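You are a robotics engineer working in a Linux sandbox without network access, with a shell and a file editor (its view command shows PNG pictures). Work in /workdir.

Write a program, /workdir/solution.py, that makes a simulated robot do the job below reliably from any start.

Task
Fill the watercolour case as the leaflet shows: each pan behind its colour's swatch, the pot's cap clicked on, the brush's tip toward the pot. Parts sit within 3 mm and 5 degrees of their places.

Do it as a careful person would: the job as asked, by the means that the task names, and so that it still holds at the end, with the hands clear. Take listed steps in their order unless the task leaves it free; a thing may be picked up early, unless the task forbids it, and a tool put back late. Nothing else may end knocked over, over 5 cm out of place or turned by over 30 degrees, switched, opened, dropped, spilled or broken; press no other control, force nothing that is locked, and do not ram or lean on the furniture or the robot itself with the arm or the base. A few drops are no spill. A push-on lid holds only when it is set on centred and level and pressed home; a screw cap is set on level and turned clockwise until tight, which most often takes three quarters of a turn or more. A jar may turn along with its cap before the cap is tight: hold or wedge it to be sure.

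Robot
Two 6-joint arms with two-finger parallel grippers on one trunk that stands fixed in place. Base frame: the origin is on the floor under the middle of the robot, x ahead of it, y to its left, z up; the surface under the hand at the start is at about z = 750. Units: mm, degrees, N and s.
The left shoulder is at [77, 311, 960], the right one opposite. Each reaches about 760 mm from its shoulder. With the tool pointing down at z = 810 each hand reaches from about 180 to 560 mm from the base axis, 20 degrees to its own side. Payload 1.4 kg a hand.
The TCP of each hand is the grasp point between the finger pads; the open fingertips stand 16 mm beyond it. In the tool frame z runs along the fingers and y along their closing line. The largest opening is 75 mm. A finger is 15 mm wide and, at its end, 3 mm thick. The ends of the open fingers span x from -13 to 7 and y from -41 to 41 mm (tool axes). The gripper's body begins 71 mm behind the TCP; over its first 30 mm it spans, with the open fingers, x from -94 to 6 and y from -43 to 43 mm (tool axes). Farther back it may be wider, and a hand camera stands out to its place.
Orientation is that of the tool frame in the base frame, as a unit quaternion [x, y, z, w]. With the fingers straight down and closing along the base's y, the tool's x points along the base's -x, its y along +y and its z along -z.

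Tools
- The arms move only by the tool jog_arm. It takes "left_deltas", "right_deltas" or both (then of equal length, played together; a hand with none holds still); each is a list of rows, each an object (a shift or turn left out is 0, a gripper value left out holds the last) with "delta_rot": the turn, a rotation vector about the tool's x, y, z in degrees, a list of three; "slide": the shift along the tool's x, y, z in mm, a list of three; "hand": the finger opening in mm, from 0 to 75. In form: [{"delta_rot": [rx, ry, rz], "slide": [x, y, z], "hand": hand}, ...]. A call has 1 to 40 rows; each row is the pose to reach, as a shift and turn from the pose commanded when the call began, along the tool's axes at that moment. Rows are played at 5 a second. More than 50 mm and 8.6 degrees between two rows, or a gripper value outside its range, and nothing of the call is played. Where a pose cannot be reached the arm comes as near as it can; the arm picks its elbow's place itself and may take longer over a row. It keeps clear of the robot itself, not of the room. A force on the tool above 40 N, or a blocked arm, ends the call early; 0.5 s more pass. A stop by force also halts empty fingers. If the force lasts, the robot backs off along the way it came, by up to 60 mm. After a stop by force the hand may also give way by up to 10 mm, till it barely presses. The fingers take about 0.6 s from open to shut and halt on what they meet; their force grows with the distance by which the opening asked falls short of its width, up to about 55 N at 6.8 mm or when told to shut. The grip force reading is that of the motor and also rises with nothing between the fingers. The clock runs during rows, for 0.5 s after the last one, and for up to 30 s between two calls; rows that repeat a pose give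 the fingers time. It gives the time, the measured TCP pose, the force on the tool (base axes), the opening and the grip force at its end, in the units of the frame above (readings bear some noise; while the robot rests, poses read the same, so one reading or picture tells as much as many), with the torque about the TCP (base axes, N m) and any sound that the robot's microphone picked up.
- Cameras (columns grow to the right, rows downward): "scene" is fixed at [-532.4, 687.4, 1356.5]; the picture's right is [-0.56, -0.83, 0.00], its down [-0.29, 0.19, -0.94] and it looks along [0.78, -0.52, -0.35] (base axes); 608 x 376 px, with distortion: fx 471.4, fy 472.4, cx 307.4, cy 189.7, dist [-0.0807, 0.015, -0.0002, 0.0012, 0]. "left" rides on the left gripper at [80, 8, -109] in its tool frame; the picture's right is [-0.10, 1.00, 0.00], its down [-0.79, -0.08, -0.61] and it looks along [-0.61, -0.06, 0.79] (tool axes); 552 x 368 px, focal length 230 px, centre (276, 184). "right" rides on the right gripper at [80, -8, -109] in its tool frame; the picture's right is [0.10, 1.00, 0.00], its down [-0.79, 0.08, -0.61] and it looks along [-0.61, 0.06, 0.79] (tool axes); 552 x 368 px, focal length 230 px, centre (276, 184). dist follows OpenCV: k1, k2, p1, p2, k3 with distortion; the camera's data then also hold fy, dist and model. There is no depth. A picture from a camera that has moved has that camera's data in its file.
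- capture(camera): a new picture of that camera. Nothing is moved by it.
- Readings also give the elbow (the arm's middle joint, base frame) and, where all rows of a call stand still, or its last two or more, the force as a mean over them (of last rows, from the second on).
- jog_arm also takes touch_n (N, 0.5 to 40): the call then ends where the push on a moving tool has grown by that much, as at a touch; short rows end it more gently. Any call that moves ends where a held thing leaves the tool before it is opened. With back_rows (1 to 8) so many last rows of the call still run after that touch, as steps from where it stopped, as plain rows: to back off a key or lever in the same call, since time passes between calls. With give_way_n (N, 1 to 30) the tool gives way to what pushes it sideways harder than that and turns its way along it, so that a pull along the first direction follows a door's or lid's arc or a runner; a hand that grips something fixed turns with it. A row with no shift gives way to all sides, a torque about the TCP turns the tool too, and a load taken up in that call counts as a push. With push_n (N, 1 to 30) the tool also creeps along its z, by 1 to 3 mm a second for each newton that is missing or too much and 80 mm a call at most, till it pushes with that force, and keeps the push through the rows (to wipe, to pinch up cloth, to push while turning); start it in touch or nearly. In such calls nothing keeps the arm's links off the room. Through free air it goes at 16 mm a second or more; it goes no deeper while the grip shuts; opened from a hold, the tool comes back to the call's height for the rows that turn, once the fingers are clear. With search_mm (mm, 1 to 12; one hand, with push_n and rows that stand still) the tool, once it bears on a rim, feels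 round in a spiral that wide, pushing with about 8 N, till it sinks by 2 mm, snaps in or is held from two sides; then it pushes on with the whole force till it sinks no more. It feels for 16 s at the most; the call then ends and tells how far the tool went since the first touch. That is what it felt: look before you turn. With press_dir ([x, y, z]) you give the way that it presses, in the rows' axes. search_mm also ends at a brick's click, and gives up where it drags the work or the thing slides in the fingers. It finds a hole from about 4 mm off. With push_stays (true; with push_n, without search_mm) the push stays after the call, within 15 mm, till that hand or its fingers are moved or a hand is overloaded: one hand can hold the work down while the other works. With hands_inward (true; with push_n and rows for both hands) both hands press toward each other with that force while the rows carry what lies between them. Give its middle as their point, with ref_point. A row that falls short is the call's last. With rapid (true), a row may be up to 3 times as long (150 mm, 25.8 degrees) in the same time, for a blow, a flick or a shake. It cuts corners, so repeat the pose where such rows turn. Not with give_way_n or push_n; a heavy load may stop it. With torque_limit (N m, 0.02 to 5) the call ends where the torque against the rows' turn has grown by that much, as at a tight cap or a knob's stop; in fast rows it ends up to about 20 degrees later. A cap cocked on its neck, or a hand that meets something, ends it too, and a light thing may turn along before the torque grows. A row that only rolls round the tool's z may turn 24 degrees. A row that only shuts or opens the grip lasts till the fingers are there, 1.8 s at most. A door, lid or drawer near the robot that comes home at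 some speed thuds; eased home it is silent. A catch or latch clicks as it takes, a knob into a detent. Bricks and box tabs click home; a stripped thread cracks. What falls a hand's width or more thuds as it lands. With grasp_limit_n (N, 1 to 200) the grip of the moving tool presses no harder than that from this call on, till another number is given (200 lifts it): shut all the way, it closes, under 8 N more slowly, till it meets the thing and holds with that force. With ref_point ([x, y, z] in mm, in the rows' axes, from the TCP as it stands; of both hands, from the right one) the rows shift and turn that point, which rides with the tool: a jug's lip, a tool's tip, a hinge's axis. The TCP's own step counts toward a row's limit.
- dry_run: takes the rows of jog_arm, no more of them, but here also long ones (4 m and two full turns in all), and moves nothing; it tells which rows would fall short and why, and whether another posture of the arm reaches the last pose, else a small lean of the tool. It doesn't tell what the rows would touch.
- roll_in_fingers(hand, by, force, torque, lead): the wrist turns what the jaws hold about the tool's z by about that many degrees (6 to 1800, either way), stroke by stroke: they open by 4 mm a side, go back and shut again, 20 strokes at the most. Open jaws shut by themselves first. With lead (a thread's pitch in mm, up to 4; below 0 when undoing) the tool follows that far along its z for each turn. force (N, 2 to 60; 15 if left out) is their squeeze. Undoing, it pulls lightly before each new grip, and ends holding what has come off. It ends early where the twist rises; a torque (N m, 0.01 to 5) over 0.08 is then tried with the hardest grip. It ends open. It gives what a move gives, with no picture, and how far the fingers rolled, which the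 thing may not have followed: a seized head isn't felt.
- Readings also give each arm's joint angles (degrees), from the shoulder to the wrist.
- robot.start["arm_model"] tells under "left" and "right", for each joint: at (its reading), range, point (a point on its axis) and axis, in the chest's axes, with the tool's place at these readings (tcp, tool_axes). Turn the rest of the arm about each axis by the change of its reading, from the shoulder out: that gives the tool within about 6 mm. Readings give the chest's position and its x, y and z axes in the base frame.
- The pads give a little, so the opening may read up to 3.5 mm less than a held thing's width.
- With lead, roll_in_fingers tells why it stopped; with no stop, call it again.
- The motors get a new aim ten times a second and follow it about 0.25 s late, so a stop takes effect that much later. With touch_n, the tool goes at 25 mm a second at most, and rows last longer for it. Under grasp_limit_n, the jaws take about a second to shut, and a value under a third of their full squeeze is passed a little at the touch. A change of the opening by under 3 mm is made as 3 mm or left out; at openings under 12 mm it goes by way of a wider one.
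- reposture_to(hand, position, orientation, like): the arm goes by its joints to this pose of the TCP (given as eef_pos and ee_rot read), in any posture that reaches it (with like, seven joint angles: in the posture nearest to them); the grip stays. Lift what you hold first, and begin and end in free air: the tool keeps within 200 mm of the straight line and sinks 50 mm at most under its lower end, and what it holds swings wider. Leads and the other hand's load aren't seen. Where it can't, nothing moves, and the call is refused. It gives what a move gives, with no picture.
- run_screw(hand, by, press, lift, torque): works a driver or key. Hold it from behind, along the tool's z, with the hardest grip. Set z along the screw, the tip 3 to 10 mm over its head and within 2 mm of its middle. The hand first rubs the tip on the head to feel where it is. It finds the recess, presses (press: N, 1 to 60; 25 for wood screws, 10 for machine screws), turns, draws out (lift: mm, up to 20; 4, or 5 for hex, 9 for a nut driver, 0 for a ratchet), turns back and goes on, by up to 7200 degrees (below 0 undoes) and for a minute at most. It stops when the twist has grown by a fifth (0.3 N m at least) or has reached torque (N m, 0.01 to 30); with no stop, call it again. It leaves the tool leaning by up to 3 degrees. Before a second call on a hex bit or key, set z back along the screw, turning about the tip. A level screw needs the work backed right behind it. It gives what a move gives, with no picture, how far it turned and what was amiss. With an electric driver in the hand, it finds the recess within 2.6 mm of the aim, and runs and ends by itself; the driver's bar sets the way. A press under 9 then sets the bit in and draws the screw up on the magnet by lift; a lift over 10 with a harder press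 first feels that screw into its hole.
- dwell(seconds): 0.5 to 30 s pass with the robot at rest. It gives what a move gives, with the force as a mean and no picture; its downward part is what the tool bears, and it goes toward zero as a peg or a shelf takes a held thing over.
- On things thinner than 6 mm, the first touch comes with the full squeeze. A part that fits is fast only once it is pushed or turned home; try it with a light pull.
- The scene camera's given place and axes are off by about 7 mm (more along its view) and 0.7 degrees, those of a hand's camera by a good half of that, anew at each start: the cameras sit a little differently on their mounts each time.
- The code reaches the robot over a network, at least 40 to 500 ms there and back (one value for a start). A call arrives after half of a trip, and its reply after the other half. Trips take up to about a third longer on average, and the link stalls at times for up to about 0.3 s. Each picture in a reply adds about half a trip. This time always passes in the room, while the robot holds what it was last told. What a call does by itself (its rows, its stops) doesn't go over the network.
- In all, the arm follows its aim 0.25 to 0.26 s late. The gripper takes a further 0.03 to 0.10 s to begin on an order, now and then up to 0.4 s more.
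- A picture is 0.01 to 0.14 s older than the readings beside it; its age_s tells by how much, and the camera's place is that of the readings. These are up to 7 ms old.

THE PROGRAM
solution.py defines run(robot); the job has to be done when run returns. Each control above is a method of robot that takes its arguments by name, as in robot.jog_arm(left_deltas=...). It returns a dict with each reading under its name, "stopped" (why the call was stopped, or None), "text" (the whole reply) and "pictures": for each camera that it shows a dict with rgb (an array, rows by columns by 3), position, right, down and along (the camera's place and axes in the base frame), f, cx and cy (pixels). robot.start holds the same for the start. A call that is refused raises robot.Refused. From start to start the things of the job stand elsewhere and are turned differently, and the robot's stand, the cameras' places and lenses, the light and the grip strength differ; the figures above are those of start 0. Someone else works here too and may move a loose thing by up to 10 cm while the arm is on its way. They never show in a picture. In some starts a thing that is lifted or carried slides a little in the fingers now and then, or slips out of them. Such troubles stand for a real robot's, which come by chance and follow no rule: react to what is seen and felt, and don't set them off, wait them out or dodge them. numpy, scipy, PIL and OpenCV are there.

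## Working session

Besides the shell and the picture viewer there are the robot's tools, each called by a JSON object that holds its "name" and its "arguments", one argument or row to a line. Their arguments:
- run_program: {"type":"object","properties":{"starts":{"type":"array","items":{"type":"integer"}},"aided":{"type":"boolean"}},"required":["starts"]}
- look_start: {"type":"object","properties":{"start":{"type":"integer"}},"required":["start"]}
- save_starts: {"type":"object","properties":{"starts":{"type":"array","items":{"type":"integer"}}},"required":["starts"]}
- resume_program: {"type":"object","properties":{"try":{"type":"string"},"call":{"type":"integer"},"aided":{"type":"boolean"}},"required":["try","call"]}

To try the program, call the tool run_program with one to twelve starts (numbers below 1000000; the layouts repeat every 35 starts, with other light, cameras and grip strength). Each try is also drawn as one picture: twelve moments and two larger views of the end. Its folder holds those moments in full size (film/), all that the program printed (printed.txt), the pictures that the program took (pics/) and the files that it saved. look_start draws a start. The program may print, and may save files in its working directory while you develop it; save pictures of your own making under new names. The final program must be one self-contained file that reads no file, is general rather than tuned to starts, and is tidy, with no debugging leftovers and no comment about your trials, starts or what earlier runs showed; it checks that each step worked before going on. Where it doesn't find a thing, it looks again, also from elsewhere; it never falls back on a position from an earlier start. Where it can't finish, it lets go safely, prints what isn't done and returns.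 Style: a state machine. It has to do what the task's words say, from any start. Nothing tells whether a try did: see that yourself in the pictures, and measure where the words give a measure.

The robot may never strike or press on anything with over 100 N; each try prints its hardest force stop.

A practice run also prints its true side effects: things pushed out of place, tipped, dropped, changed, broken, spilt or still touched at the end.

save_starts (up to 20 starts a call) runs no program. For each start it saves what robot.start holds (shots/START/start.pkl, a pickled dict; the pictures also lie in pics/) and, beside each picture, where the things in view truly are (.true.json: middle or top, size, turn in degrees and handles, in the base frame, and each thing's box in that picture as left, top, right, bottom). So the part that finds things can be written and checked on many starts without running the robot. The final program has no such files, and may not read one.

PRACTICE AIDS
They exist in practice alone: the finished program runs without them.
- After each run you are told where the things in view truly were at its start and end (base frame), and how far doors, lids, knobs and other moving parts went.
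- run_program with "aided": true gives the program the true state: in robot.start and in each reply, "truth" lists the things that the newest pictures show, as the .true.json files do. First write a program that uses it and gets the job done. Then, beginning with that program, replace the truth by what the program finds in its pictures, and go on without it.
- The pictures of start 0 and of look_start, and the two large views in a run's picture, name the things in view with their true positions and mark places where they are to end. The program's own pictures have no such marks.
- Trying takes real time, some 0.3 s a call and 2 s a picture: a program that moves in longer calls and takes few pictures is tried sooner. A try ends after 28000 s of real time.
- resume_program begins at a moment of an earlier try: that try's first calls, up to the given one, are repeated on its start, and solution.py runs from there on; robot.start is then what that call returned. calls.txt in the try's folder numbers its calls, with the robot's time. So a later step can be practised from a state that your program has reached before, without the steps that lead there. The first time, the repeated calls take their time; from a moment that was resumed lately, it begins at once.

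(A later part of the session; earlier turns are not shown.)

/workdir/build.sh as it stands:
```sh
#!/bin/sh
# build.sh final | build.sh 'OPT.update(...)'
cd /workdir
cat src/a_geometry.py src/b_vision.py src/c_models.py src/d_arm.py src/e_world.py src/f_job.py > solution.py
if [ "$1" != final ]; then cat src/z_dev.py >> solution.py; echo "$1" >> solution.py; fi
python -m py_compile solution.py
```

View /workdir/tmp/a.png

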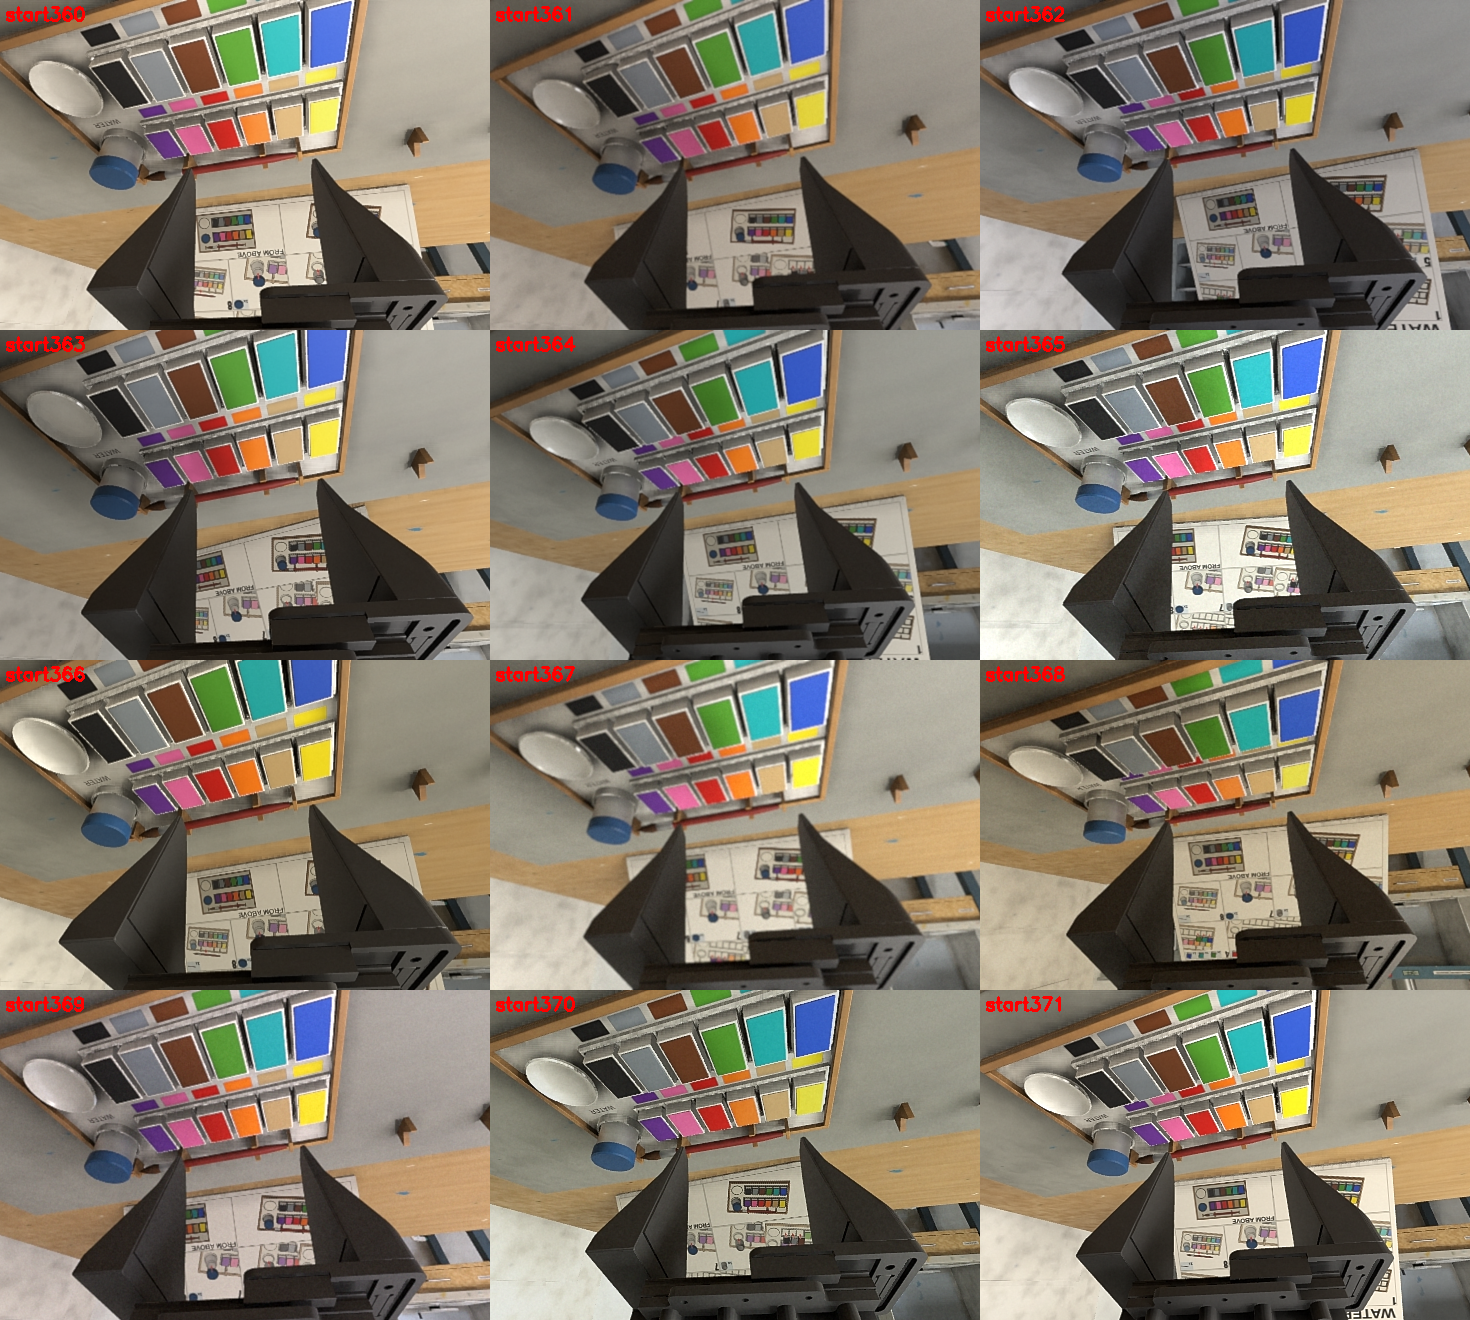

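{"name": "run_program", "arguments": {
  "starts": [372,373,374]
}}

```text
start 372: the program ran to its end; ended at 808 s after 544 calls; force stops 0; side effects: none; picture: runs/035_start372/film.png
truly, at the start (base frame, mm): yellow paint pan middle [570.0, -245.0, 769.0], turned -93.0 degrees; beige paint pan middle [490.0, 212.0, 769.0], turned -89.0 degrees; orange paint pan middle [488.0, -364.0, 769.0], turned -55.0 degrees; red paint pan middle [570.0, 279.0, 769.0], turned -83.0 degrees; pink paint pan middle [490.0, 145.0, 769.0], turned -100.0 degrees; purple paint pan middle [570.0, -312.0, 769.0], turned -82.0 degrees; blue paint pan middle [575.0, 224.0, 769.0], turned -116.0 degrees; teal paint pan middle [570.0, -379.0, 769.0], turned -92.0 degrees; green paint pan middle [497.0, -225.0, 769.0], turned -81.0 degrees; brown paint pan middle [570.0, 145.0, 769.0], turned -84.0 degrees; grey paint pan middle [490.0, -312.0, 769.0], turned -98.0 degrees; black paint pan middle [490.0, 279.0, 769.0], turned -99.0 degrees; water pot middle [660.0, -265.0, 782.0], turned -90.0 degrees; mop brush middle [670.0, 207.0, 778.0], turned 53.0 degrees; pot cap middle [660.0, -350.0, 767.0], turned -90.0 degrees; blue t-shirt middle [442.0, 741.0, 760.0], its own corners (two of the hem, then the upper outer ends) [[242.0, 892.0, 752.0], [265.0, 580.0, 752.0], [555.0, 529.0, 754.0], [539.0, 914.0, 751.0]], the middle of its top edge [550.0, 741.0, 752.0], 56% lying open
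truly, at the end (base frame, mm): yellow paint pan middle [595.0, 63.0, 777.0], turned -90.0 degrees; beige paint pan middle [595.0, 31.0, 777.0], turned -90.0 degrees; orange paint pan middle [594.0, -1.0, 777.0], turned -90.0 degrees; red paint pan middle [595.0, -33.0, 777.0], turned -90.0 degrees; pink paint pan middle [595.0, -65.0, 777.0], turned -90.0 degrees; purple paint pan middle [594.0, -98.0, 777.0], turned -90.0 degrees; blue paint pan middle [524.0, 63.0, 777.0], turned -90.0 degrees; teal paint pan middle [525.0, 31.0, 777.0], turned -90.0 degrees; green paint pan middle [525.0, -1.0, 777.0], turned -90.0 degrees; brown paint pan middle [525.0, -33.0, 777.0], turned -90.0 degrees; grey paint pan middle [525.0, -65.0, 777.0], turned -90.0 degrees; black paint pan middle [524.0, -98.0, 777.0], turned -90.0 degrees; water pot middle [597.0, -151.0, 790.0], turned -96.0 degrees; mop brush middle [640.0, -59.0, 786.0], turned 0.0 degrees; pot cap middle [597.0, -151.0, 811.0], turned -105.0 degrees; blue t-shirt middle [442.0, 741.0, 760.0], its own corners (two of the hem, then the upper outer ends) [[242.0, 892.0, 752.0], [265.0, 580.0, 752.0], [555.0, 529.0, 754.0], [539.0, 914.0, 751.0]], the middle of its top edge [550.0, 741.0, 752.0], 56% lying open
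pick: the part has gone
The case is filled.

start 373: the program ran to its end; ended at 679 s after 463 calls; force stops 0; side effects: none; picture: runs/035_start373/film.png
truly, at the start (base frame, mm): yellow paint pan middle [520.0, -245.0, 769.0], turned -93.0 degrees; beige paint pan middle [445.0, 228.0, 769.0], turned 118.0 degrees; orange paint pan middle [440.0, -379.0, 769.0], turned -87.0 degrees; red paint pan middle [535.0, 264.0, 769.0], turned 89.0 degrees; pink paint pan middle [440.0, 145.0, 769.0], turned -100.0 degrees; purple paint pan middle [520.0, -312.0, 769.0], turned -82.0 degrees; blue paint pan middle [520.0, 212.0, 769.0], turned -94.0 degrees; teal paint pan middle [520.0, -379.0, 769.0], turned -92.0 degrees; green paint pan middle [440.0, -245.0, 769.0], turned -88.0 degrees; brown paint pan middle [520.0, 145.0, 769.0], turned -84.0 degrees; grey paint pan middle [440.0, -312.0, 769.0], turned -98.0 degrees; black paint pan middle [440.0, 279.0, 769.0], turned -99.0 degrees; water pot middle [610.0, -265.0, 782.0], turned -90.0 degrees; mop brush middle [620.0, 207.0, 778.0], turned 54.0 degrees; pot cap middle [610.0, -350.0, 767.0], turned -90.0 degrees; blue t-shirt middle [392.0, 741.0, 760.0], its own corners (two of the hem, then the upper outer ends) [[192.0, 892.0, 752.0], [215.0, 580.0, 752.0], [505.0, 529.0, 754.0], [489.0, 914.0, 751.0]], the middle of its top edge [500.0, 741.0, 752.0], 56% lying open
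truly, at the end (base frame, mm): yellow paint pan middle [545.0, 63.0, 777.0], turned -90.0 degrees; beige paint pan middle [545.0, 31.0, 777.0], turned 90.0 degrees; orange paint pan middle [544.0, -1.0, 777.0], turned -90.0 degrees; red paint pan middle [544.0, -33.0, 777.0], turned 90.0 degrees; pink paint pan middle [545.0, -65.0, 777.0], turned -90.0 degrees; purple paint pan middle [544.0, -98.0, 777.0], turned -90.0 degrees; blue paint pan middle [475.0, 62.0, 777.0], turned -90.0 degrees; teal paint pan middle [475.0, 31.0, 777.0], turned -90.0 degrees; green paint pan middle [475.0, -1.0, 777.0], turned -90.0 degrees; brown paint pan middle [474.0, -33.0, 777.0], turned -90.0 degrees; grey paint pan middle [475.0, -65.0, 777.0], turned -90.0 degrees; black paint pan middle [474.0, -98.0, 777.0], turned -90.0 degrees; water pot middle [546.0, -151.0, 790.0], turned -107.0 degrees; mop brush middle [590.0, -59.0, 786.0], turned 0.0 degrees; pot cap middle [546.0, -151.0, 811.0], turned -94.0 degrees; blue t-shirt middle [392.0, 741.0, 760.0], its own corners (two of the hem, then the upper outer ends) [[192.0, 892.0, 752.0], [215.0, 580.0, 752.0], [505.0, 529.0, 754.0], [489.0, 914.0, 751.0]], the middle of its top edge [500.0, 741.0, 752.0], 56% lying open
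The case is filled.

start 374: the program ran to its end; ended at 729 s after 452 calls; force stops 0; side effects: none; picture: runs/035_start374/film.png
truly, at the start (base frame, mm): yellow paint pan middle [504.0, -178.0, 769.0], turned 179.0 degrees; beige paint pan middle [440.0, 262.0, 769.0], turned -89.0 degrees; orange paint pan middle [440.0, -329.0, 769.0], turned -87.0 degrees; red paint pan middle [520.0, 329.0, 769.0], turned -83.0 degrees; pink paint pan middle [440.0, 195.0, 769.0], turned -100.0 degrees; purple paint pan middle [520.0, -262.0, 769.0], turned -82.0 degrees; blue paint pan middle [520.0, 262.0, 769.0], turned -94.0 degrees; teal paint pan middle [520.0, -329.0, 769.0], turned -92.0 degrees; green paint pan middle [440.0, -195.0, 769.0], turned -88.0 degrees; brown paint pan middle [520.0, 195.0, 769.0], turned -84.0 degrees; grey paint pan middle [440.0, -262.0, 769.0], turned -98.0 degrees; black paint pan middle [440.0, 329.0, 769.0], turned -99.0 degrees; water pot middle [598.0, -207.0, 782.0], turned -39.0 degrees; mop brush middle [620.0, 257.0, 778.0], turned 55.0 degrees; pot cap middle [610.0, -300.0, 767.0], turned -90.0 degrees; watercolour case middle [520.0, 0.0, 775.0], turned -90.0 degrees
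truly, at the end (base frame, mm): yellow paint pan middle [544.0, 113.0, 777.0], turned 90.0 degrees; beige paint pan middle [544.0, 81.0, 777.0], turned -90.0 degrees; orange paint pan middle [545.0, 49.0, 777.0], turned -90.0 degrees; red paint pan middle [544.0, 17.0, 777.0], turned -90.0 degrees; pink paint pan middle [544.0, -15.0, 777.0], turned -90.0 degrees; purple paint pan middle [544.0, -47.0, 777.0], turned -90.0 degrees; blue paint pan middle [474.0, 113.0, 777.0], turned -90.0 degrees; teal paint pan middle [474.0, 81.0, 777.0], turned -90.0 degrees; green paint pan middle [474.0, 49.0, 777.0], turned -90.0 degrees; brown paint pan middle [474.0, 17.0, 777.0], turned -90.0 degrees; grey paint pan middle [474.0, -15.0, 777.0], turned -90.0 degrees; black paint pan middle [474.0, -47.0, 777.0], turned -90.0 degrees; water pot middle [546.0, -101.0, 790.0], turned -29.0 degrees; mop brush middle [590.0, -9.0, 786.0], turned 0.0 degrees; pot cap middle [546.0, -101.0, 811.0], turned -98.0 degrees; blue t-shirt middle [392.0, 791.0, 760.0], its own corners (two of the hem, then the upper outer ends) [[192.0, 942.0, 752.0], [215.0, 630.0, 752.0], [505.0, 579.0, 754.0], [489.0, 964.0, 751.0]], the middle of its top edge [500.0, 791.0, 752.0], 56% lying open
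The case is filled.
```

{"name": "run_program", "arguments": {
  "starts": [375,376,377,378,379,380,381,382,383,384]
}}

```text
start 375: the program ran to its end; ended at 851 s after 528 calls; force stops 0; side effects: none; picture: runs/036_start375/film.png
truly, at the start (base frame, mm): yellow paint pan middle [570.0, -195.0, 769.0], turned -93.0 degrees; beige paint pan middle [490.0, 262.0, 769.0], turned -89.0 degrees; orange paint pan middle [490.0, -329.0, 769.0], turned -87.0 degrees; red paint pan middle [570.0, 329.0, 769.0], turned -83.0 degrees; pink paint pan middle [490.0, 195.0, 769.0], turned -100.0 degrees; purple paint pan middle [555.0, -247.0, 769.0], turned -154.0 degrees; blue paint pan middle [570.0, 262.0, 769.0], turned -94.0 degrees; teal paint pan middle [570.0, -329.0, 769.0], turned -92.0 degrees; green paint pan middle [490.0, -195.0, 769.0], turned -88.0 degrees; brown paint pan middle [570.0, 195.0, 769.0], turned -84.0 degrees; grey paint pan middle [490.0, -262.0, 769.0], turned -98.0 degrees; black paint pan middle [490.0, 329.0, 769.0], turned -99.0 degrees; water pot middle [673.0, -198.0, 782.0], turned 135.0 degrees; mop brush middle [670.0, 257.0, 778.0], turned 55.0 degrees; pot cap middle [660.0, -300.0, 767.0], turned -90.0 degrees; watercolour case middle [570.0, 0.0, 775.0], turned -90.0 degrees
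truly, at the end (base frame, mm): yellow paint pan middle [594.0, 114.0, 777.0], turned -90.0 degrees; beige paint pan middle [595.0, 82.0, 777.0], turned -90.0 degrees; orange paint pan middle [595.0, 50.0, 777.0], turned -90.0 degrees; red paint pan middle [595.0, 18.0, 777.0], turned -90.0 degrees; pink paint pan middle [594.0, -14.0, 777.0], turned -90.0 degrees; purple paint pan middle [594.0, -47.0, 777.0], turned -90.0 degrees; blue paint pan middle [525.0, 114.0, 777.0], turned -90.0 degrees; teal paint pan middle [525.0, 82.0, 777.0], turned -90.0 degrees; green paint pan middle [524.0, 50.0, 777.0], turned -90.0 degrees; brown paint pan middle [524.0, 18.0, 777.0], turned -90.0 degrees; grey paint pan middle [525.0, -14.0, 777.0], turned -90.0 degrees; black paint pan middle [524.0, -47.0, 777.0], turned -90.0 degrees; water pot middle [596.0, -101.0, 790.0], turned 121.0 degrees; mop brush middle [640.0, -8.0, 786.0], turned 0.0 degrees; pot cap middle [596.0, -101.0, 811.0], turned -102.0 degrees
The case is filled.

start 376: the program ran to its end; ended at 734 s after 475 calls; force stops 0; side effects: none; picture: runs/036_start376/film.png
truly, at the start (base frame, mm): yellow paint pan middle [504.0, -181.0, 769.0], turned 158.0 degrees; beige paint pan middle [444.0, 270.0, 769.0], turned -38.0 degrees; orange paint pan middle [440.0, -329.0, 769.0], turned -87.0 degrees; red paint pan middle [520.0, 329.0, 769.0], turned -83.0 degrees; pink paint pan middle [440.0, 195.0, 769.0], turned -100.0 degrees; purple paint pan middle [519.0, -246.0, 769.0], turned 126.0 degrees; blue paint pan middle [520.0, 262.0, 769.0], turned -94.0 degrees; teal paint pan middle [520.0, -329.0, 769.0], turned -92.0 degrees; green paint pan middle [440.0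, -195.0, 769.0], turned -88.0 degrees; brown paint pan middle [501.0, 193.0, 769.0], turned 86.0 degrees; grey paint pan middle [440.0, -262.0, 769.0], turned -98.0 degrees; black paint pan middle [440.0, 329.0, 769.0], turned -99.0 degrees; water pot middle [600.0, -215.0, 782.0], turned -130.0 degrees; mop brush middle [620.0, 257.0, 778.0], turned 55.0 degrees; pot cap middle [610.0, -300.0, 767.0], turned -90.0 degrees; blue t-shirt middle [392.0, 791.0, 760.0], its own corners (two of the hem, then the upper outer ends) [[192.0, 942.0, 752.0], [215.0, 630.0, 752.0], [504.0, 579.0, 754.0], [489.0, 964.0, 751.0]], the middle of its top edge [500.0, 792.0, 752.0], 56% lying open
truly, at the end (base frame, mm): yellow paint pan middle [544.0, 113.0, 777.0], turned 90.0 degrees; beige paint pan middle [544.0, 81.0, 777.0], turned -90.0 degrees; orange paint pan middle [544.0, 49.0, 777.0], turned -90.0 degrees; red paint pan middle [544.0, 17.0, 777.0], turned -90.0 degrees; pink paint pan middle [544.0, -15.0, 777.0], turned -90.0 degrees; purple paint pan middle [544.0, -47.0, 777.0], turned 90.0 degrees; blue paint pan middle [474.0, 113.0, 777.0], turned -90.0 degrees; teal paint pan middle [474.0, 81.0, 777.0], turned -90.0 degrees; green paint pan middle [474.0, 49.0, 777.0], turned -90.0 degrees; brown paint pan middle [474.0, 17.0, 777.0], turned 90.0 degrees; grey paint pan middle [474.0, -15.0, 777.0], turned -90.0 degrees; black paint pan middle [474.0, -47.0, 777.0], turned -90.0 degrees; water pot middle [546.0, -101.0, 790.0], turned -135.0 degrees; mop brush middle [590.0, -8.0, 786.0], turned 0.0 degrees; pot cap middle [546.0, -101.0, 811.0], turned -20.0 degrees
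The case is filled.

start 377: the program ran to its end; ended at 1050 s after 616 calls; force stops 0; side effects: none; picture: runs/036_start377/film.png
truly, at the start (base frame, mm): yellow paint pan middle [570.0, -295.0, 769.0], turned -93.0 degrees; beige paint pan middle [490.0, 162.0, 769.0], turned -89.0 degrees; orange paint pan middle [502.0, -435.0, 769.0], turned -81.0 degrees; red paint pan middle [553.0, 233.0, 769.0], turned 135.0 degrees; pink paint pan middle [490.0, 95.0, 769.0], turned -100.0 degrees; purple paint pan middle [570.0, -362.0, 769.0], turned -82.0 degrees; blue paint pan middle [558.0, 157.0, 769.0], turned -17.0 degrees; teal paint pan middle [570.0, -429.0, 769.0], turned -92.0 degrees; green paint pan middle [490.0, -295.0, 769.0], turned -88.0 degrees; brown paint pan middle [570.0, 95.0, 769.0], turned -84.0 degrees; grey paint pan middle [490.0, -362.0, 769.0], turned -98.0 degrees; black paint pan middle [490.0, 229.0, 769.0], turned -99.0 degrees; water pot middle [660.0, -315.0, 782.0], turned -90.0 degrees; mop brush middle [670.0, 157.0, 778.0], turned 54.0 degrees; pot cap middle [660.0, -400.0, 767.0], turned -90.0 degrees; blue t-shirt middle [442.0, 691.0, 760.0], its own corners (two of the hem, then the upper outer ends) [[242.0, 842.0, 752.0], [265.0, 530.0, 752.0], [555.0, 479.0, 754.0], [539.0, 864.0, 751.0]], the middle of its top edge [550.0, 691.0, 752.0], 56% lying open
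truly, at the end (base frame, mm): yellow paint pan middle [594.0, 13.0, 777.0], turned -90.0 degrees; beige paint pan middle [411.0, 2.0, 759.0], turned -90.0 degrees; orange paint pan middle [594.0, -51.0, 777.0], turned -90.0 degrees; red paint pan middle [594.0, -83.0, 777.0], turned 90.0 degrees; pink paint pan middle [594.0, -115.0, 777.0], turned -90.0 degrees; purple paint pan middle [594.0, -147.0, 777.0], turned -90.0 degrees; blue paint pan middle [524.0, 13.0, 777.0], turned -90.0 degrees; teal paint pan middle [524.0, -19.0, 777.0], turned -90.0 degrees; green paint pan middle [524.0, -51.0, 777.0], turned -90.0 degrees; brown paint pan middle [524.0, -83.0, 777.0], turned -90.0 degrees; grey paint pan middle [524.0, -115.0, 777.0], turned -90.0 degrees; black paint pan middle [524.0, -148.0, 777.0], turned -90.0 degrees; water pot middle [596.0, -201.0, 790.0], turned -86.0 degrees; mop brush middle [640.0, -106.0, 786.0], turned 0.0 degrees; pot cap middle [596.0, -201.0, 811.0], turned -132.0 degrees; blue t-shirt middle [442.0, 691.0, 760.0], its own corners (two of the hem, then the upper outer ends) [[242.0, 842.0, 752.0], [265.0, 530.0, 752.0], [555.0, 479.0, 754.0], [539.0, 864.0, 751.0]], the middle of its top edge [550.0, 691.0, 752.0], 56% lying open
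put: out of reach
no way to take the blue pan
Not done: beige pan

start 378: the program ran to its end; ended at 757 s after 437 calls; force stops 0; side effects: none; picture: runs/036_start378/film.png
truly, at the start (base frame, mm): yellow paint pan middle [520.0, -295.0, 769.0], turned -93.0 degrees; beige paint pan middle [440.0, 162.0, 769.0], turned -89.0 degrees; orange paint pan middle [440.0, -429.0, 769.0], turned -87.0 degrees; red paint pan middle [520.0, 229.0, 769.0], turned -83.0 degrees; pink paint pan middle [440.0, 95.0, 769.0], turned -100.0 degrees; purple paint pan middle [520.0, -362.0, 769.0], turned -82.0 degrees; blue paint pan middle [502.0, 174.0, 769.0], turned -103.0 degrees; teal paint pan middle [520.0, -429.0, 769.0], turned -92.0 degrees; green paint pan middle [429.0, -298.0, 769.0], turned -63.0 degrees; brown paint pan middle [520.0, 95.0, 769.0], turned -84.0 degrees; grey paint pan middle [440.0, -362.0, 769.0], turned -98.0 degrees; black paint pan middle [440.0, 229.0, 769.0], turned -99.0 degrees; water pot middle [610.0, -297.0, 782.0], turned -113.0 degrees; mop brush middle [620.0, 157.0, 778.0], turned 55.0 degrees; pot cap middle [600.0, -386.0, 767.0], turned 24.0 degrees; blue t-shirt middle [392.0, 691.0, 760.0], its own corners (two of the hem, then the upper outer ends) [[192.0, 842.0, 752.0], [215.0, 530.0, 752.0], [505.0, 479.0, 754.0], [489.0, 864.0, 751.0]], the middle of its top edge [500.0, 691.0, 752.0], 56% lying open
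truly, at the end (base frame, mm): yellow paint pan middle [545.0, 13.0, 777.0], turned -90.0 degrees; beige paint pan middle [545.0, -19.0, 777.0], turned -90.0 degrees; orange paint pan middle [545.0, -51.0, 777.0], turned -90.0 degrees; red paint pan middle [545.0, -83.0, 777.0], turned -90.0 degrees; pink paint pan middle [545.0, -115.0, 777.0], turned -90.0 degrees; purple paint pan middle [544.0, -148.0, 777.0], turned -90.0 degrees; blue paint pan middle [475.0, 13.0, 777.0], turned -90.0 degrees; teal paint pan middle [475.0, -19.0, 777.0], turned -90.0 degrees; green paint pan middle [475.0, -51.0, 777.0], turned -90.0 degrees; brown paint pan middle [475.0, -83.0, 777.0], turned -90.0 degrees; grey paint pan middle [475.0, -115.0, 777.0], turned -90.0 degrees; black paint pan middle [474.0, -148.0, 777.0], turned -90.0 degrees; water pot middle [546.0, -201.0, 790.0], turned -107.0 degrees; mop brush middle [590.0, -109.0, 786.0], turned 0.0 degrees; pot cap middle [546.0, -201.0, 811.0], turned 50.0 degrees; blue t-shirt middle [392.0, 691.0, 760.0], its own corners (two of the hem, then the upper outer ends) [[192.0, 842.0, 752.0], [215.0, 530.0, 752.0], [505.0, 479.0, 754.0], [489.0, 864.0, 751.0]], the middle of its top edge [500.0, 691.0, 752.0], 56% lying open
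The case is filled.

start 379: the program ran to its end; ended at 798 s after 508 calls; force stops 0; side effects: none; picture: runs/036_start379/film.png
truly, at the start (base frame, mm): yellow paint pan middle [520.0, -245.0, 769.0], turned -93.0 degrees; beige paint pan middle [440.0, 212.0, 769.0], turned -89.0 degrees; orange paint pan middle [440.0, -379.0, 769.0], turned -87.0 degrees; red paint pan middle [520.0, 279.0, 769.0], turned -83.0 degrees; pink paint pan middle [459.0, 137.0, 769.0], turned -149.0 degrees; purple paint pan middle [520.0, -312.0, 769.0], turned -82.0 degrees; blue paint pan middle [506.0, 216.0, 769.0], turned -9.0 degrees; teal paint pan middle [520.0, -379.0, 769.0], turned -92.0 degrees; green paint pan middle [440.0, -245.0, 769.0], turned -88.0 degrees; brown paint pan middle [520.0, 145.0, 769.0], turned -84.0 degrees; grey paint pan middle [440.0, -312.0, 769.0], turned -98.0 degrees; black paint pan middle [440.0, 279.0, 769.0], turned -99.0 degrees; water pot middle [610.0, -265.0, 782.0], turned -90.0 degrees; mop brush middle [620.0, 207.0, 778.0], turned 54.0 degrees; pot cap middle [610.0, -350.0, 767.0], turned -90.0 degrees; blue t-shirt middle [392.0, 741.0, 760.0], its own corners (two of the hem, then the upper outer ends) [[192.0, 892.0, 752.0], [215.0, 580.0, 752.0], [505.0, 529.0, 754.0], [489.0, 914.0, 751.0]], the middle of its top edge [500.0, 741.0, 752.0], 56% lying open
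truly, at the end (base frame, mm): yellow paint pan middle [544.0, 62.0, 777.0], turned -90.0 degrees; beige paint pan middle [545.0, 30.0, 777.0], turned -90.0 degrees; orange paint pan middle [545.0, -1.0, 777.0], turned -90.0 degrees; red paint pan middle [544.0, -33.0, 777.0], turned -90.0 degrees; pink paint pan middle [545.0, -65.0, 777.0], turned -90.0 degrees; purple paint pan middle [544.0, -98.0, 777.0], turned -90.0 degrees; blue paint pan middle [475.0, 62.0, 777.0], turned -90.0 degrees; teal paint pan middle [475.0, 30.0, 777.0], turned -90.0 degrees; green paint pan middle [475.0, -1.0, 777.0], turned -90.0 degrees; brown paint pan middle [474.0, -33.0, 777.0], turned -90.0 degrees; grey paint pan middle [474.0, -65.0, 777.0], turned -90.0 degrees; black paint pan middle [474.0, -98.0, 777.0], turned -90.0 degrees; water pot middle [546.0, -152.0, 790.0], turned -71.0 degrees; mop brush middle [590.0, -60.0, 786.0], turned 0.0 degrees; pot cap middle [546.0, -152.0, 811.0], turned -129.0 degrees; blue t-shirt middle [392.0, 741.0, 760.0], its own corners (two of the hem, then the upper outer ends) [[192.0, 892.0, 752.0], [215.0, 580.0, 752.0], [505.0, 529.0, 754.0], [489.0, 914.0, 751.0]], the middle of its top edge [500.0, 741.0, 752.0], 56% lying open
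The case is filled.

start 380: the program ran to its end; ended at 790 s after 457 calls; force stops 0; side effects: none; picture: runs/036_start380/film.png
truly, at the start (base frame, mm): yellow paint pan middle [520.0, -245.0, 769.0], turned -93.0 degrees; beige paint pan middle [440.0, 212.0, 769.0], turned -89.0 degrees; orange paint pan middle [440.0, -379.0, 769.0], turned -87.0 degrees; red paint pan middle [522.0, 295.0, 769.0], turned 117.0 degrees; pink paint pan middle [440.0, 145.0, 769.0], turned -100.0 degrees; purple paint pan middle [520.0, -312.0, 769.0], turned -82.0 degrees; blue paint pan middle [531.0, 224.0, 769.0], turned -149.0 degrees; teal paint pan middle [520.0, -379.0, 769.0], turned -92.0 degrees; green paint pan middle [457.0, -242.0, 769.0], turned -82.0 degrees; brown paint pan middle [520.0, 145.0, 769.0], turned -84.0 degrees; grey paint pan middle [440.0, -312.0, 769.0], turned -98.0 degrees; black paint pan middle [440.0, 279.0, 769.0], turned -99.0 degrees; water pot middle [610.0, -265.0, 782.0], turned -90.0 degrees; mop brush middle [620.0, 207.0, 778.0], turned 54.0 degrees; pot cap middle [610.0, -350.0, 767.0], turned -90.0 degrees; blue t-shirt middle [392.0, 741.0, 760.0], its own corners (two of the hem, then the upper outer ends) [[192.0, 892.0, 752.0], [215.0, 580.0, 752.0], [505.0, 529.0, 754.0], [489.0, 914.0, 751.0]], the middle of its top edge [500.0, 741.0, 752.0], 56% lying open
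truly, at the end (base frame, mm): yellow paint pan middle [544.0, 63.0, 777.0], turned -90.0 degrees; beige paint pan middle [544.0, 31.0, 777.0], turned -90.0 degrees; orange paint pan middle [544.0, -1.0, 777.0], turned -90.0 degrees; red paint pan middle [544.0, -33.0, 777.0], turned 90.0 degrees; pink paint pan middle [544.0, -65.0, 777.0], turned -90.0 degrees; purple paint pan middle [544.0, -98.0, 777.0], turned -90.0 degrees; blue paint pan middle [475.0, 63.0, 777.0], turned -90.0 degrees; teal paint pan middle [474.0, 31.0, 777.0], turned -90.0 degrees; green paint pan middle [474.0, -1.0, 777.0], turned -90.0 degrees; brown paint pan middle [474.0, -33.0, 777.0], turned -90.0 degrees; grey paint pan middle [474.0, -65.0, 777.0], turned -90.0 degrees; black paint pan middle [474.0, -98.0, 777.0], turned -90.0 degrees; water pot middle [546.0, -151.0, 790.0], turned -92.0 degrees; mop brush middle [590.0, -59.0, 786.0], turned 0.0 degrees; pot cap middle [546.0, -151.0, 811.0], turned -69.0 degrees; blue t-shirt middle [392.0, 741.0, 760.0], its own corners (two of the hem, then the upper outer ends) [[192.0, 892.0, 752.0], [215.0, 580.0, 752.0], [505.0, 529.0, 754.0], [489.0, 914.0, 751.0]], the middle of its top edge [500.0, 741.0, 752.0], 56% lying open
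The case is filled.

start 381: the program ran to its end; ended at 830 s after 516 calls; force stops 0; side effects: none; picture: runs/036_start381/film.png
truly, at the start (base frame, mm): yellow paint pan middle [520.0, -145.0, 769.0], turned -93.0 degrees; beige paint pan middle [441.0, 299.0, 769.0], turned -159.0 degrees; orange paint pan middle [459.0, -280.0, 769.0], turned -82.0 degrees; red paint pan middle [524.0, 365.0, 769.0], turned -162.0 degrees; pink paint pan middle [440.0, 245.0, 769.0], turned -100.0 degrees; purple paint pan middle [520.0, -212.0, 769.0], turned -82.0 degrees; blue paint pan middle [520.0, 312.0, 769.0], turned -94.0 degrees; teal paint pan middle [520.0, -279.0, 769.0], turned -92.0 degrees; green paint pan middle [456.0, -127.0, 769.0], turned 44.0 degrees; brown paint pan middle [520.0, 245.0, 769.0], turned -84.0 degrees; grey paint pan middle [440.0, -212.0, 769.0], turned -98.0 degrees; black paint pan middle [440.0, 379.0, 769.0], turned -99.0 degrees; water pot middle [603.0, -150.0, 782.0], turned 78.0 degrees; mop brush middle [620.0, 307.0, 778.0], turned 54.0 degrees; pot cap middle [610.0, -250.0, 767.0], turned -90.0 degrees; blue t-shirt middle [392.0, 841.0, 760.0], its own corners (two of the hem, then the upper outer ends) [[192.0, 992.0, 752.0], [215.0, 680.0, 752.0], [505.0, 629.0, 754.0], [489.0, 1014.0, 751.0]], the middle of its top edge [500.0, 841.0, 752.0], 56% lying open
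truly, at the end (base frame, mm): yellow paint pan middle [544.0, 163.0, 777.0], turned -90.0 degrees; beige paint pan middle [544.0, 131.0, 777.0], turned -90.0 degrees; orange paint pan middle [544.0, 99.0, 777.0], turned -90.0 degrees; red paint pan middle [544.0, 67.0, 777.0], turned 90.0 degrees; pink paint pan middle [545.0, 35.0, 777.0], turned -90.0 degrees; purple paint pan middle [544.0, 3.0, 777.0], turned -90.0 degrees; blue paint pan middle [474.0, 163.0, 777.0], turned -90.0 degrees; teal paint pan middle [474.0, 131.0, 777.0], turned -90.0 degrees; green paint pan middle [474.0, 99.0, 777.0], turned 90.0 degrees; brown paint pan middle [475.0, 67.0, 777.0], turned -90.0 degrees; grey paint pan middle [474.0, 35.0, 777.0], turned -90.0 degrees; black paint pan middle [474.0, 3.0, 777.0], turned -90.0 degrees; water pot middle [546.0, -51.0, 790.0], turned 67.0 degrees; mop brush middle [590.0, 42.0, 786.0], turned 0.0 degrees; pot cap middle [546.0, -51.0, 811.0], turned -35.0 degrees
pick: stopped in row 4 (right hand): the held thing left the tool; the commanded pose is now the measured one
pick: stopped in row 6 (left hand): the held thing left the tool; the commanded pose is now the measured one
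no way to take the pot cap
The case is filled.

start 382: the program ran to its end; ended at 879 s after 457 calls; force stops 0; side effects: none; picture: runs/036_start382/film.png
truly, at the start (base frame, mm): yellow paint pan middle [516.0, -257.0, 769.0], turned -7.0 degrees; beige paint pan middle [440.0, 212.0, 769.0], turned -89.0 degrees; orange paint pan middle [440.0, -379.0, 769.0], turned -87.0 degrees; red paint pan middle [511.0, 289.0, 769.0], turned -126.0 degrees; pink paint pan middle [440.0, 145.0, 769.0], turned -100.0 degrees; purple paint pan middle [520.0, -312.0, 769.0], turned -82.0 degrees; blue paint pan middle [520.0, 212.0, 769.0], turned -94.0 degrees; teal paint pan middle [507.0, -386.0, 769.0], turned -78.0 degrees; green paint pan middle [440.0, -245.0, 769.0], turned -88.0 degrees; brown paint pan middle [520.0, 145.0, 769.0], turned -84.0 degrees; grey paint pan middle [440.0, -312.0, 769.0], turned -98.0 degrees; black paint pan middle [440.0, 279.0, 769.0], turned -99.0 degrees; water pot middle [610.0, -265.0, 782.0], turned -90.0 degrees; mop brush middle [620.0, 207.0, 778.0], turned 54.0 degrees; pot cap middle [610.0, -350.0, 767.0], turned -90.0 degrees; blue t-shirt middle [392.0, 741.0, 760.0], its own corners (two of the hem, then the upper outer ends) [[192.0, 892.0, 752.0], [215.0, 580.0, 752.0], [504.0, 529.0, 754.0], [489.0, 914.0, 751.0]], the middle of its top edge [500.0, 742.0, 752.0], 56% lying open
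truly, at the end (base frame, mm): yellow paint pan middle [544.0, 63.0, 777.0], turned -90.0 degrees; beige paint pan middle [544.0, 31.0, 777.0], turned -90.0 degrees; orange paint pan middle [544.0, -1.0, 777.0], turned -90.0 degrees; red paint pan middle [544.0, -33.0, 777.0], turned -90.0 degrees; pink paint pan middle [544.0, -65.0, 777.0], turned -90.0 degrees; purple paint pan middle [544.0, -97.0, 777.0], turned -90.0 degrees; blue paint pan middle [474.0, 63.0, 777.0], turned -90.0 degrees; teal paint pan middle [474.0, 31.0, 777.0], turned -90.0 degrees; green paint pan middle [474.0, -1.0, 777.0], turned -90.0 degrees; brown paint pan middle [474.0, -33.0, 777.0], turned -90.0 degrees; grey paint pan middle [474.0, -65.0, 777.0], turned -90.0 degrees; black paint pan middle [474.0, -97.0, 777.0], turned -90.0 degrees; water pot middle [546.0, -151.0, 790.0], turned -98.0 degrees; mop brush middle [590.0, -59.0, 786.0], turned 0.0 degrees; pot cap middle [546.0, -151.0, 811.0], turned -54.0 degrees; blue t-shirt middle [392.0, 741.0, 760.0], its own corners (two of the hem, then the upper outer ends) [[192.0, 892.0, 752.0], [215.0, 580.0, 752.0], [504.0, 529.0, 754.0], [489.0, 914.0, 751.0]], the middle of its top edge [500.0, 742.0, 752.0], 56% lying open
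The case is filled.

start 383: the program ran to its end; ended at 986 s after 542 calls; force stops 0; side effects: none; picture: runs/036_start383/film.png
truly, at the start (base frame, mm): yellow paint pan middle [520.0, -345.0, 769.0], turned -93.0 degrees; beige paint pan middle [440.0, 112.0, 769.0], turned -89.0 degrees; orange paint pan middle [421.0, -474.0, 769.0], turned -19.0 degrees; red paint pan middle [515.0, 198.0, 769.0], turned -16.0 degrees; pink paint pan middle [432.0, 28.0, 769.0], turned 137.0 degrees; purple paint pan middle [520.0, -412.0, 769.0], turned -82.0 degrees; blue paint pan middle [520.0, 112.0, 769.0], turned -94.0 degrees; teal paint pan middle [521.0, -487.0, 769.0], turned 72.0 degrees; green paint pan middle [422.0, -340.0, 769.0], turned -172.0 degrees; brown paint pan middle [512.0, 29.0, 769.0], turned 150.0 degrees; grey paint pan middle [440.0, -412.0, 769.0], turned -98.0 degrees; black paint pan middle [440.0, 179.0, 769.0], turned -99.0 degrees; water pot middle [610.0, -365.0, 782.0], turned -90.0 degrees; mop brush middle [620.0, 107.0, 778.0], turned 53.0 degrees; pot cap middle [610.0, -450.0, 767.0], turned -90.0 degrees; blue t-shirt middle [392.0, 641.0, 760.0], its own corners (two of the hem, then the upper outer ends) [[192.0, 792.0, 752.0], [215.0, 480.0, 752.0], [505.0, 429.0, 754.0], [489.0, 814.0, 751.0]], the middle of its top edge [500.0, 641.0, 752.0], 56% lying open
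truly, at the end (base frame, mm): yellow paint pan middle [544.0, -37.0, 777.0], turned -90.0 degrees; beige paint pan middle [544.0, -69.0, 777.0], turned -90.0 degrees; orange paint pan middle [544.0, -101.0, 777.0], turned -90.0 degrees; red paint pan middle [544.0, -133.0, 777.0], turned -90.0 degrees; pink paint pan middle [544.0, -165.0, 777.0], turned 90.0 degrees; purple paint pan middle [544.0, -197.0, 777.0], turned -90.0 degrees; blue paint pan middle [474.0, -37.0, 777.0], turned -90.0 degrees; teal paint pan middle [474.0, -69.0, 777.0], turned 90.0 degrees; green paint pan middle [474.0, -101.0, 777.0], turned 90.0 degrees; brown paint pan middle [474.0, -133.0, 777.0], turned 90.0 degrees; grey paint pan middle [474.0, -165.0, 777.0], turned -90.0 degrees; black paint pan middle [474.0, -197.0, 777.0], turned -90.0 degrees; water pot middle [546.0, -252.0, 790.0], turned -111.0 degrees; mop brush middle [590.0, -158.0, 786.0], turned 180.0 degrees; pot cap middle [546.0, -252.0, 811.0], turned -112.0 degrees; blue t-shirt middle [392.0, 641.0, 760.0], its own corners (two of the hem, then the upper outer ends) [[192.0, 792.0, 752.0], [215.0, 480.0, 752.0], [505.0, 429.0, 754.0], [489.0, 814.0, 751.0]], the middle of its top edge [500.0, 641.0, 752.0], 56% lying open
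pick: the part has gone
pick: the part has gone
pick: the part has gone
The case is filled.

start 384: the program ran to its end; ended at 792 s after 472 calls; force stops 0; side effects: none; picture: runs/036_start384/film.png
truly, at the start (base frame, mm): yellow paint pan middle [518.0, -277.0, 769.0], turned -178.0 degrees; beige paint pan middle [440.0, 162.0, 769.0], turned -89.0 degrees; orange paint pan middle [440.0, -429.0, 769.0], turned -87.0 degrees; red paint pan middle [522.0, 216.0, 769.0], turned -159.0 degrees; pink paint pan middle [440.0, 95.0, 769.0], turned -100.0 degrees; purple paint pan middle [520.0, -362.0, 769.0], turned -82.0 degrees; blue paint pan middle [520.0, 162.0, 769.0], turned -94.0 degrees; teal paint pan middle [520.0, -429.0, 769.0], turned -92.0 degrees; green paint pan middle [440.0, -295.0, 769.0], turned -88.0 degrees; brown paint pan middle [520.0, 95.0, 769.0], turned -84.0 degrees; grey paint pan middle [440.0, -362.0, 769.0], turned -98.0 degrees; black paint pan middle [440.0, 229.0, 769.0], turned -99.0 degrees; water pot middle [610.0, -315.0, 782.0], turned -90.0 degrees; mop brush middle [620.0, 157.0, 778.0], turned 54.0 degrees; pot cap middle [610.0, -400.0, 767.0], turned -90.0 degrees; watercolour case middle [520.0, -100.0, 775.0], turned -90.0 degrees
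truly, at the end (base frame, mm): yellow paint pan middle [544.0, 13.0, 777.0], turned 90.0 degrees; beige paint pan middle [544.0, -19.0, 777.0], turned -90.0 degrees; orange paint pan middle [545.0, -51.0, 777.0], turned -90.0 degrees; red paint pan middle [545.0, -83.0, 777.0], turned -90.0 degrees; pink paint pan middle [545.0, -115.0, 777.0], turned -90.0 degrees; purple paint pan middle [544.0, -148.0, 777.0], turned -90.0 degrees; blue paint pan middle [475.0, 13.0, 777.0], turned -90.0 degrees; teal paint pan middle [474.0, -19.0, 777.0], turned -90.0 degrees; green paint pan middle [475.0, -51.0, 777.0], turned -90.0 degrees; brown paint pan middle [474.0, -83.0, 777.0], turned -90.0 degrees; grey paint pan middle [474.0, -115.0, 777.0], turned -90.0 degrees; black paint pan middle [474.0, -147.0, 777.0], turned -90.0 degrees; water pot middle [546.0, -201.0, 790.0], turned -63.0 degrees; mop brush middle [590.0, -109.0, 786.0], turned 0.0 degrees; pot cap middle [546.0, -201.0, 811.0], turned -100.0 degrees; watercolour case middle [520.0, -100.0, 775.0], turned -90.0 degrees
pick: stopped in row 5 (right hand): the held thing left the tool; the commanded pose is now the measured one
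The case is filled.
```

```bash
cd /workdir && cp solution.py tmp/solution_final_v5.py && head -5 runs/036_start377/calls.txt | cut -c1-250; wc -l runs/036_start377/calls.txt; grep -n "grasp_limit" runs/036_start377/calls.txt | cut -c1-140 | head -40; ./build.sh pass
```

```text
1 5.4 s jog_arm
2 6.6 s jog_arm
3 8.0 s jog_arm
4 8.1 s capture
5 9.3 s jog_arm
616 runs/036_start377/calls.txt
```

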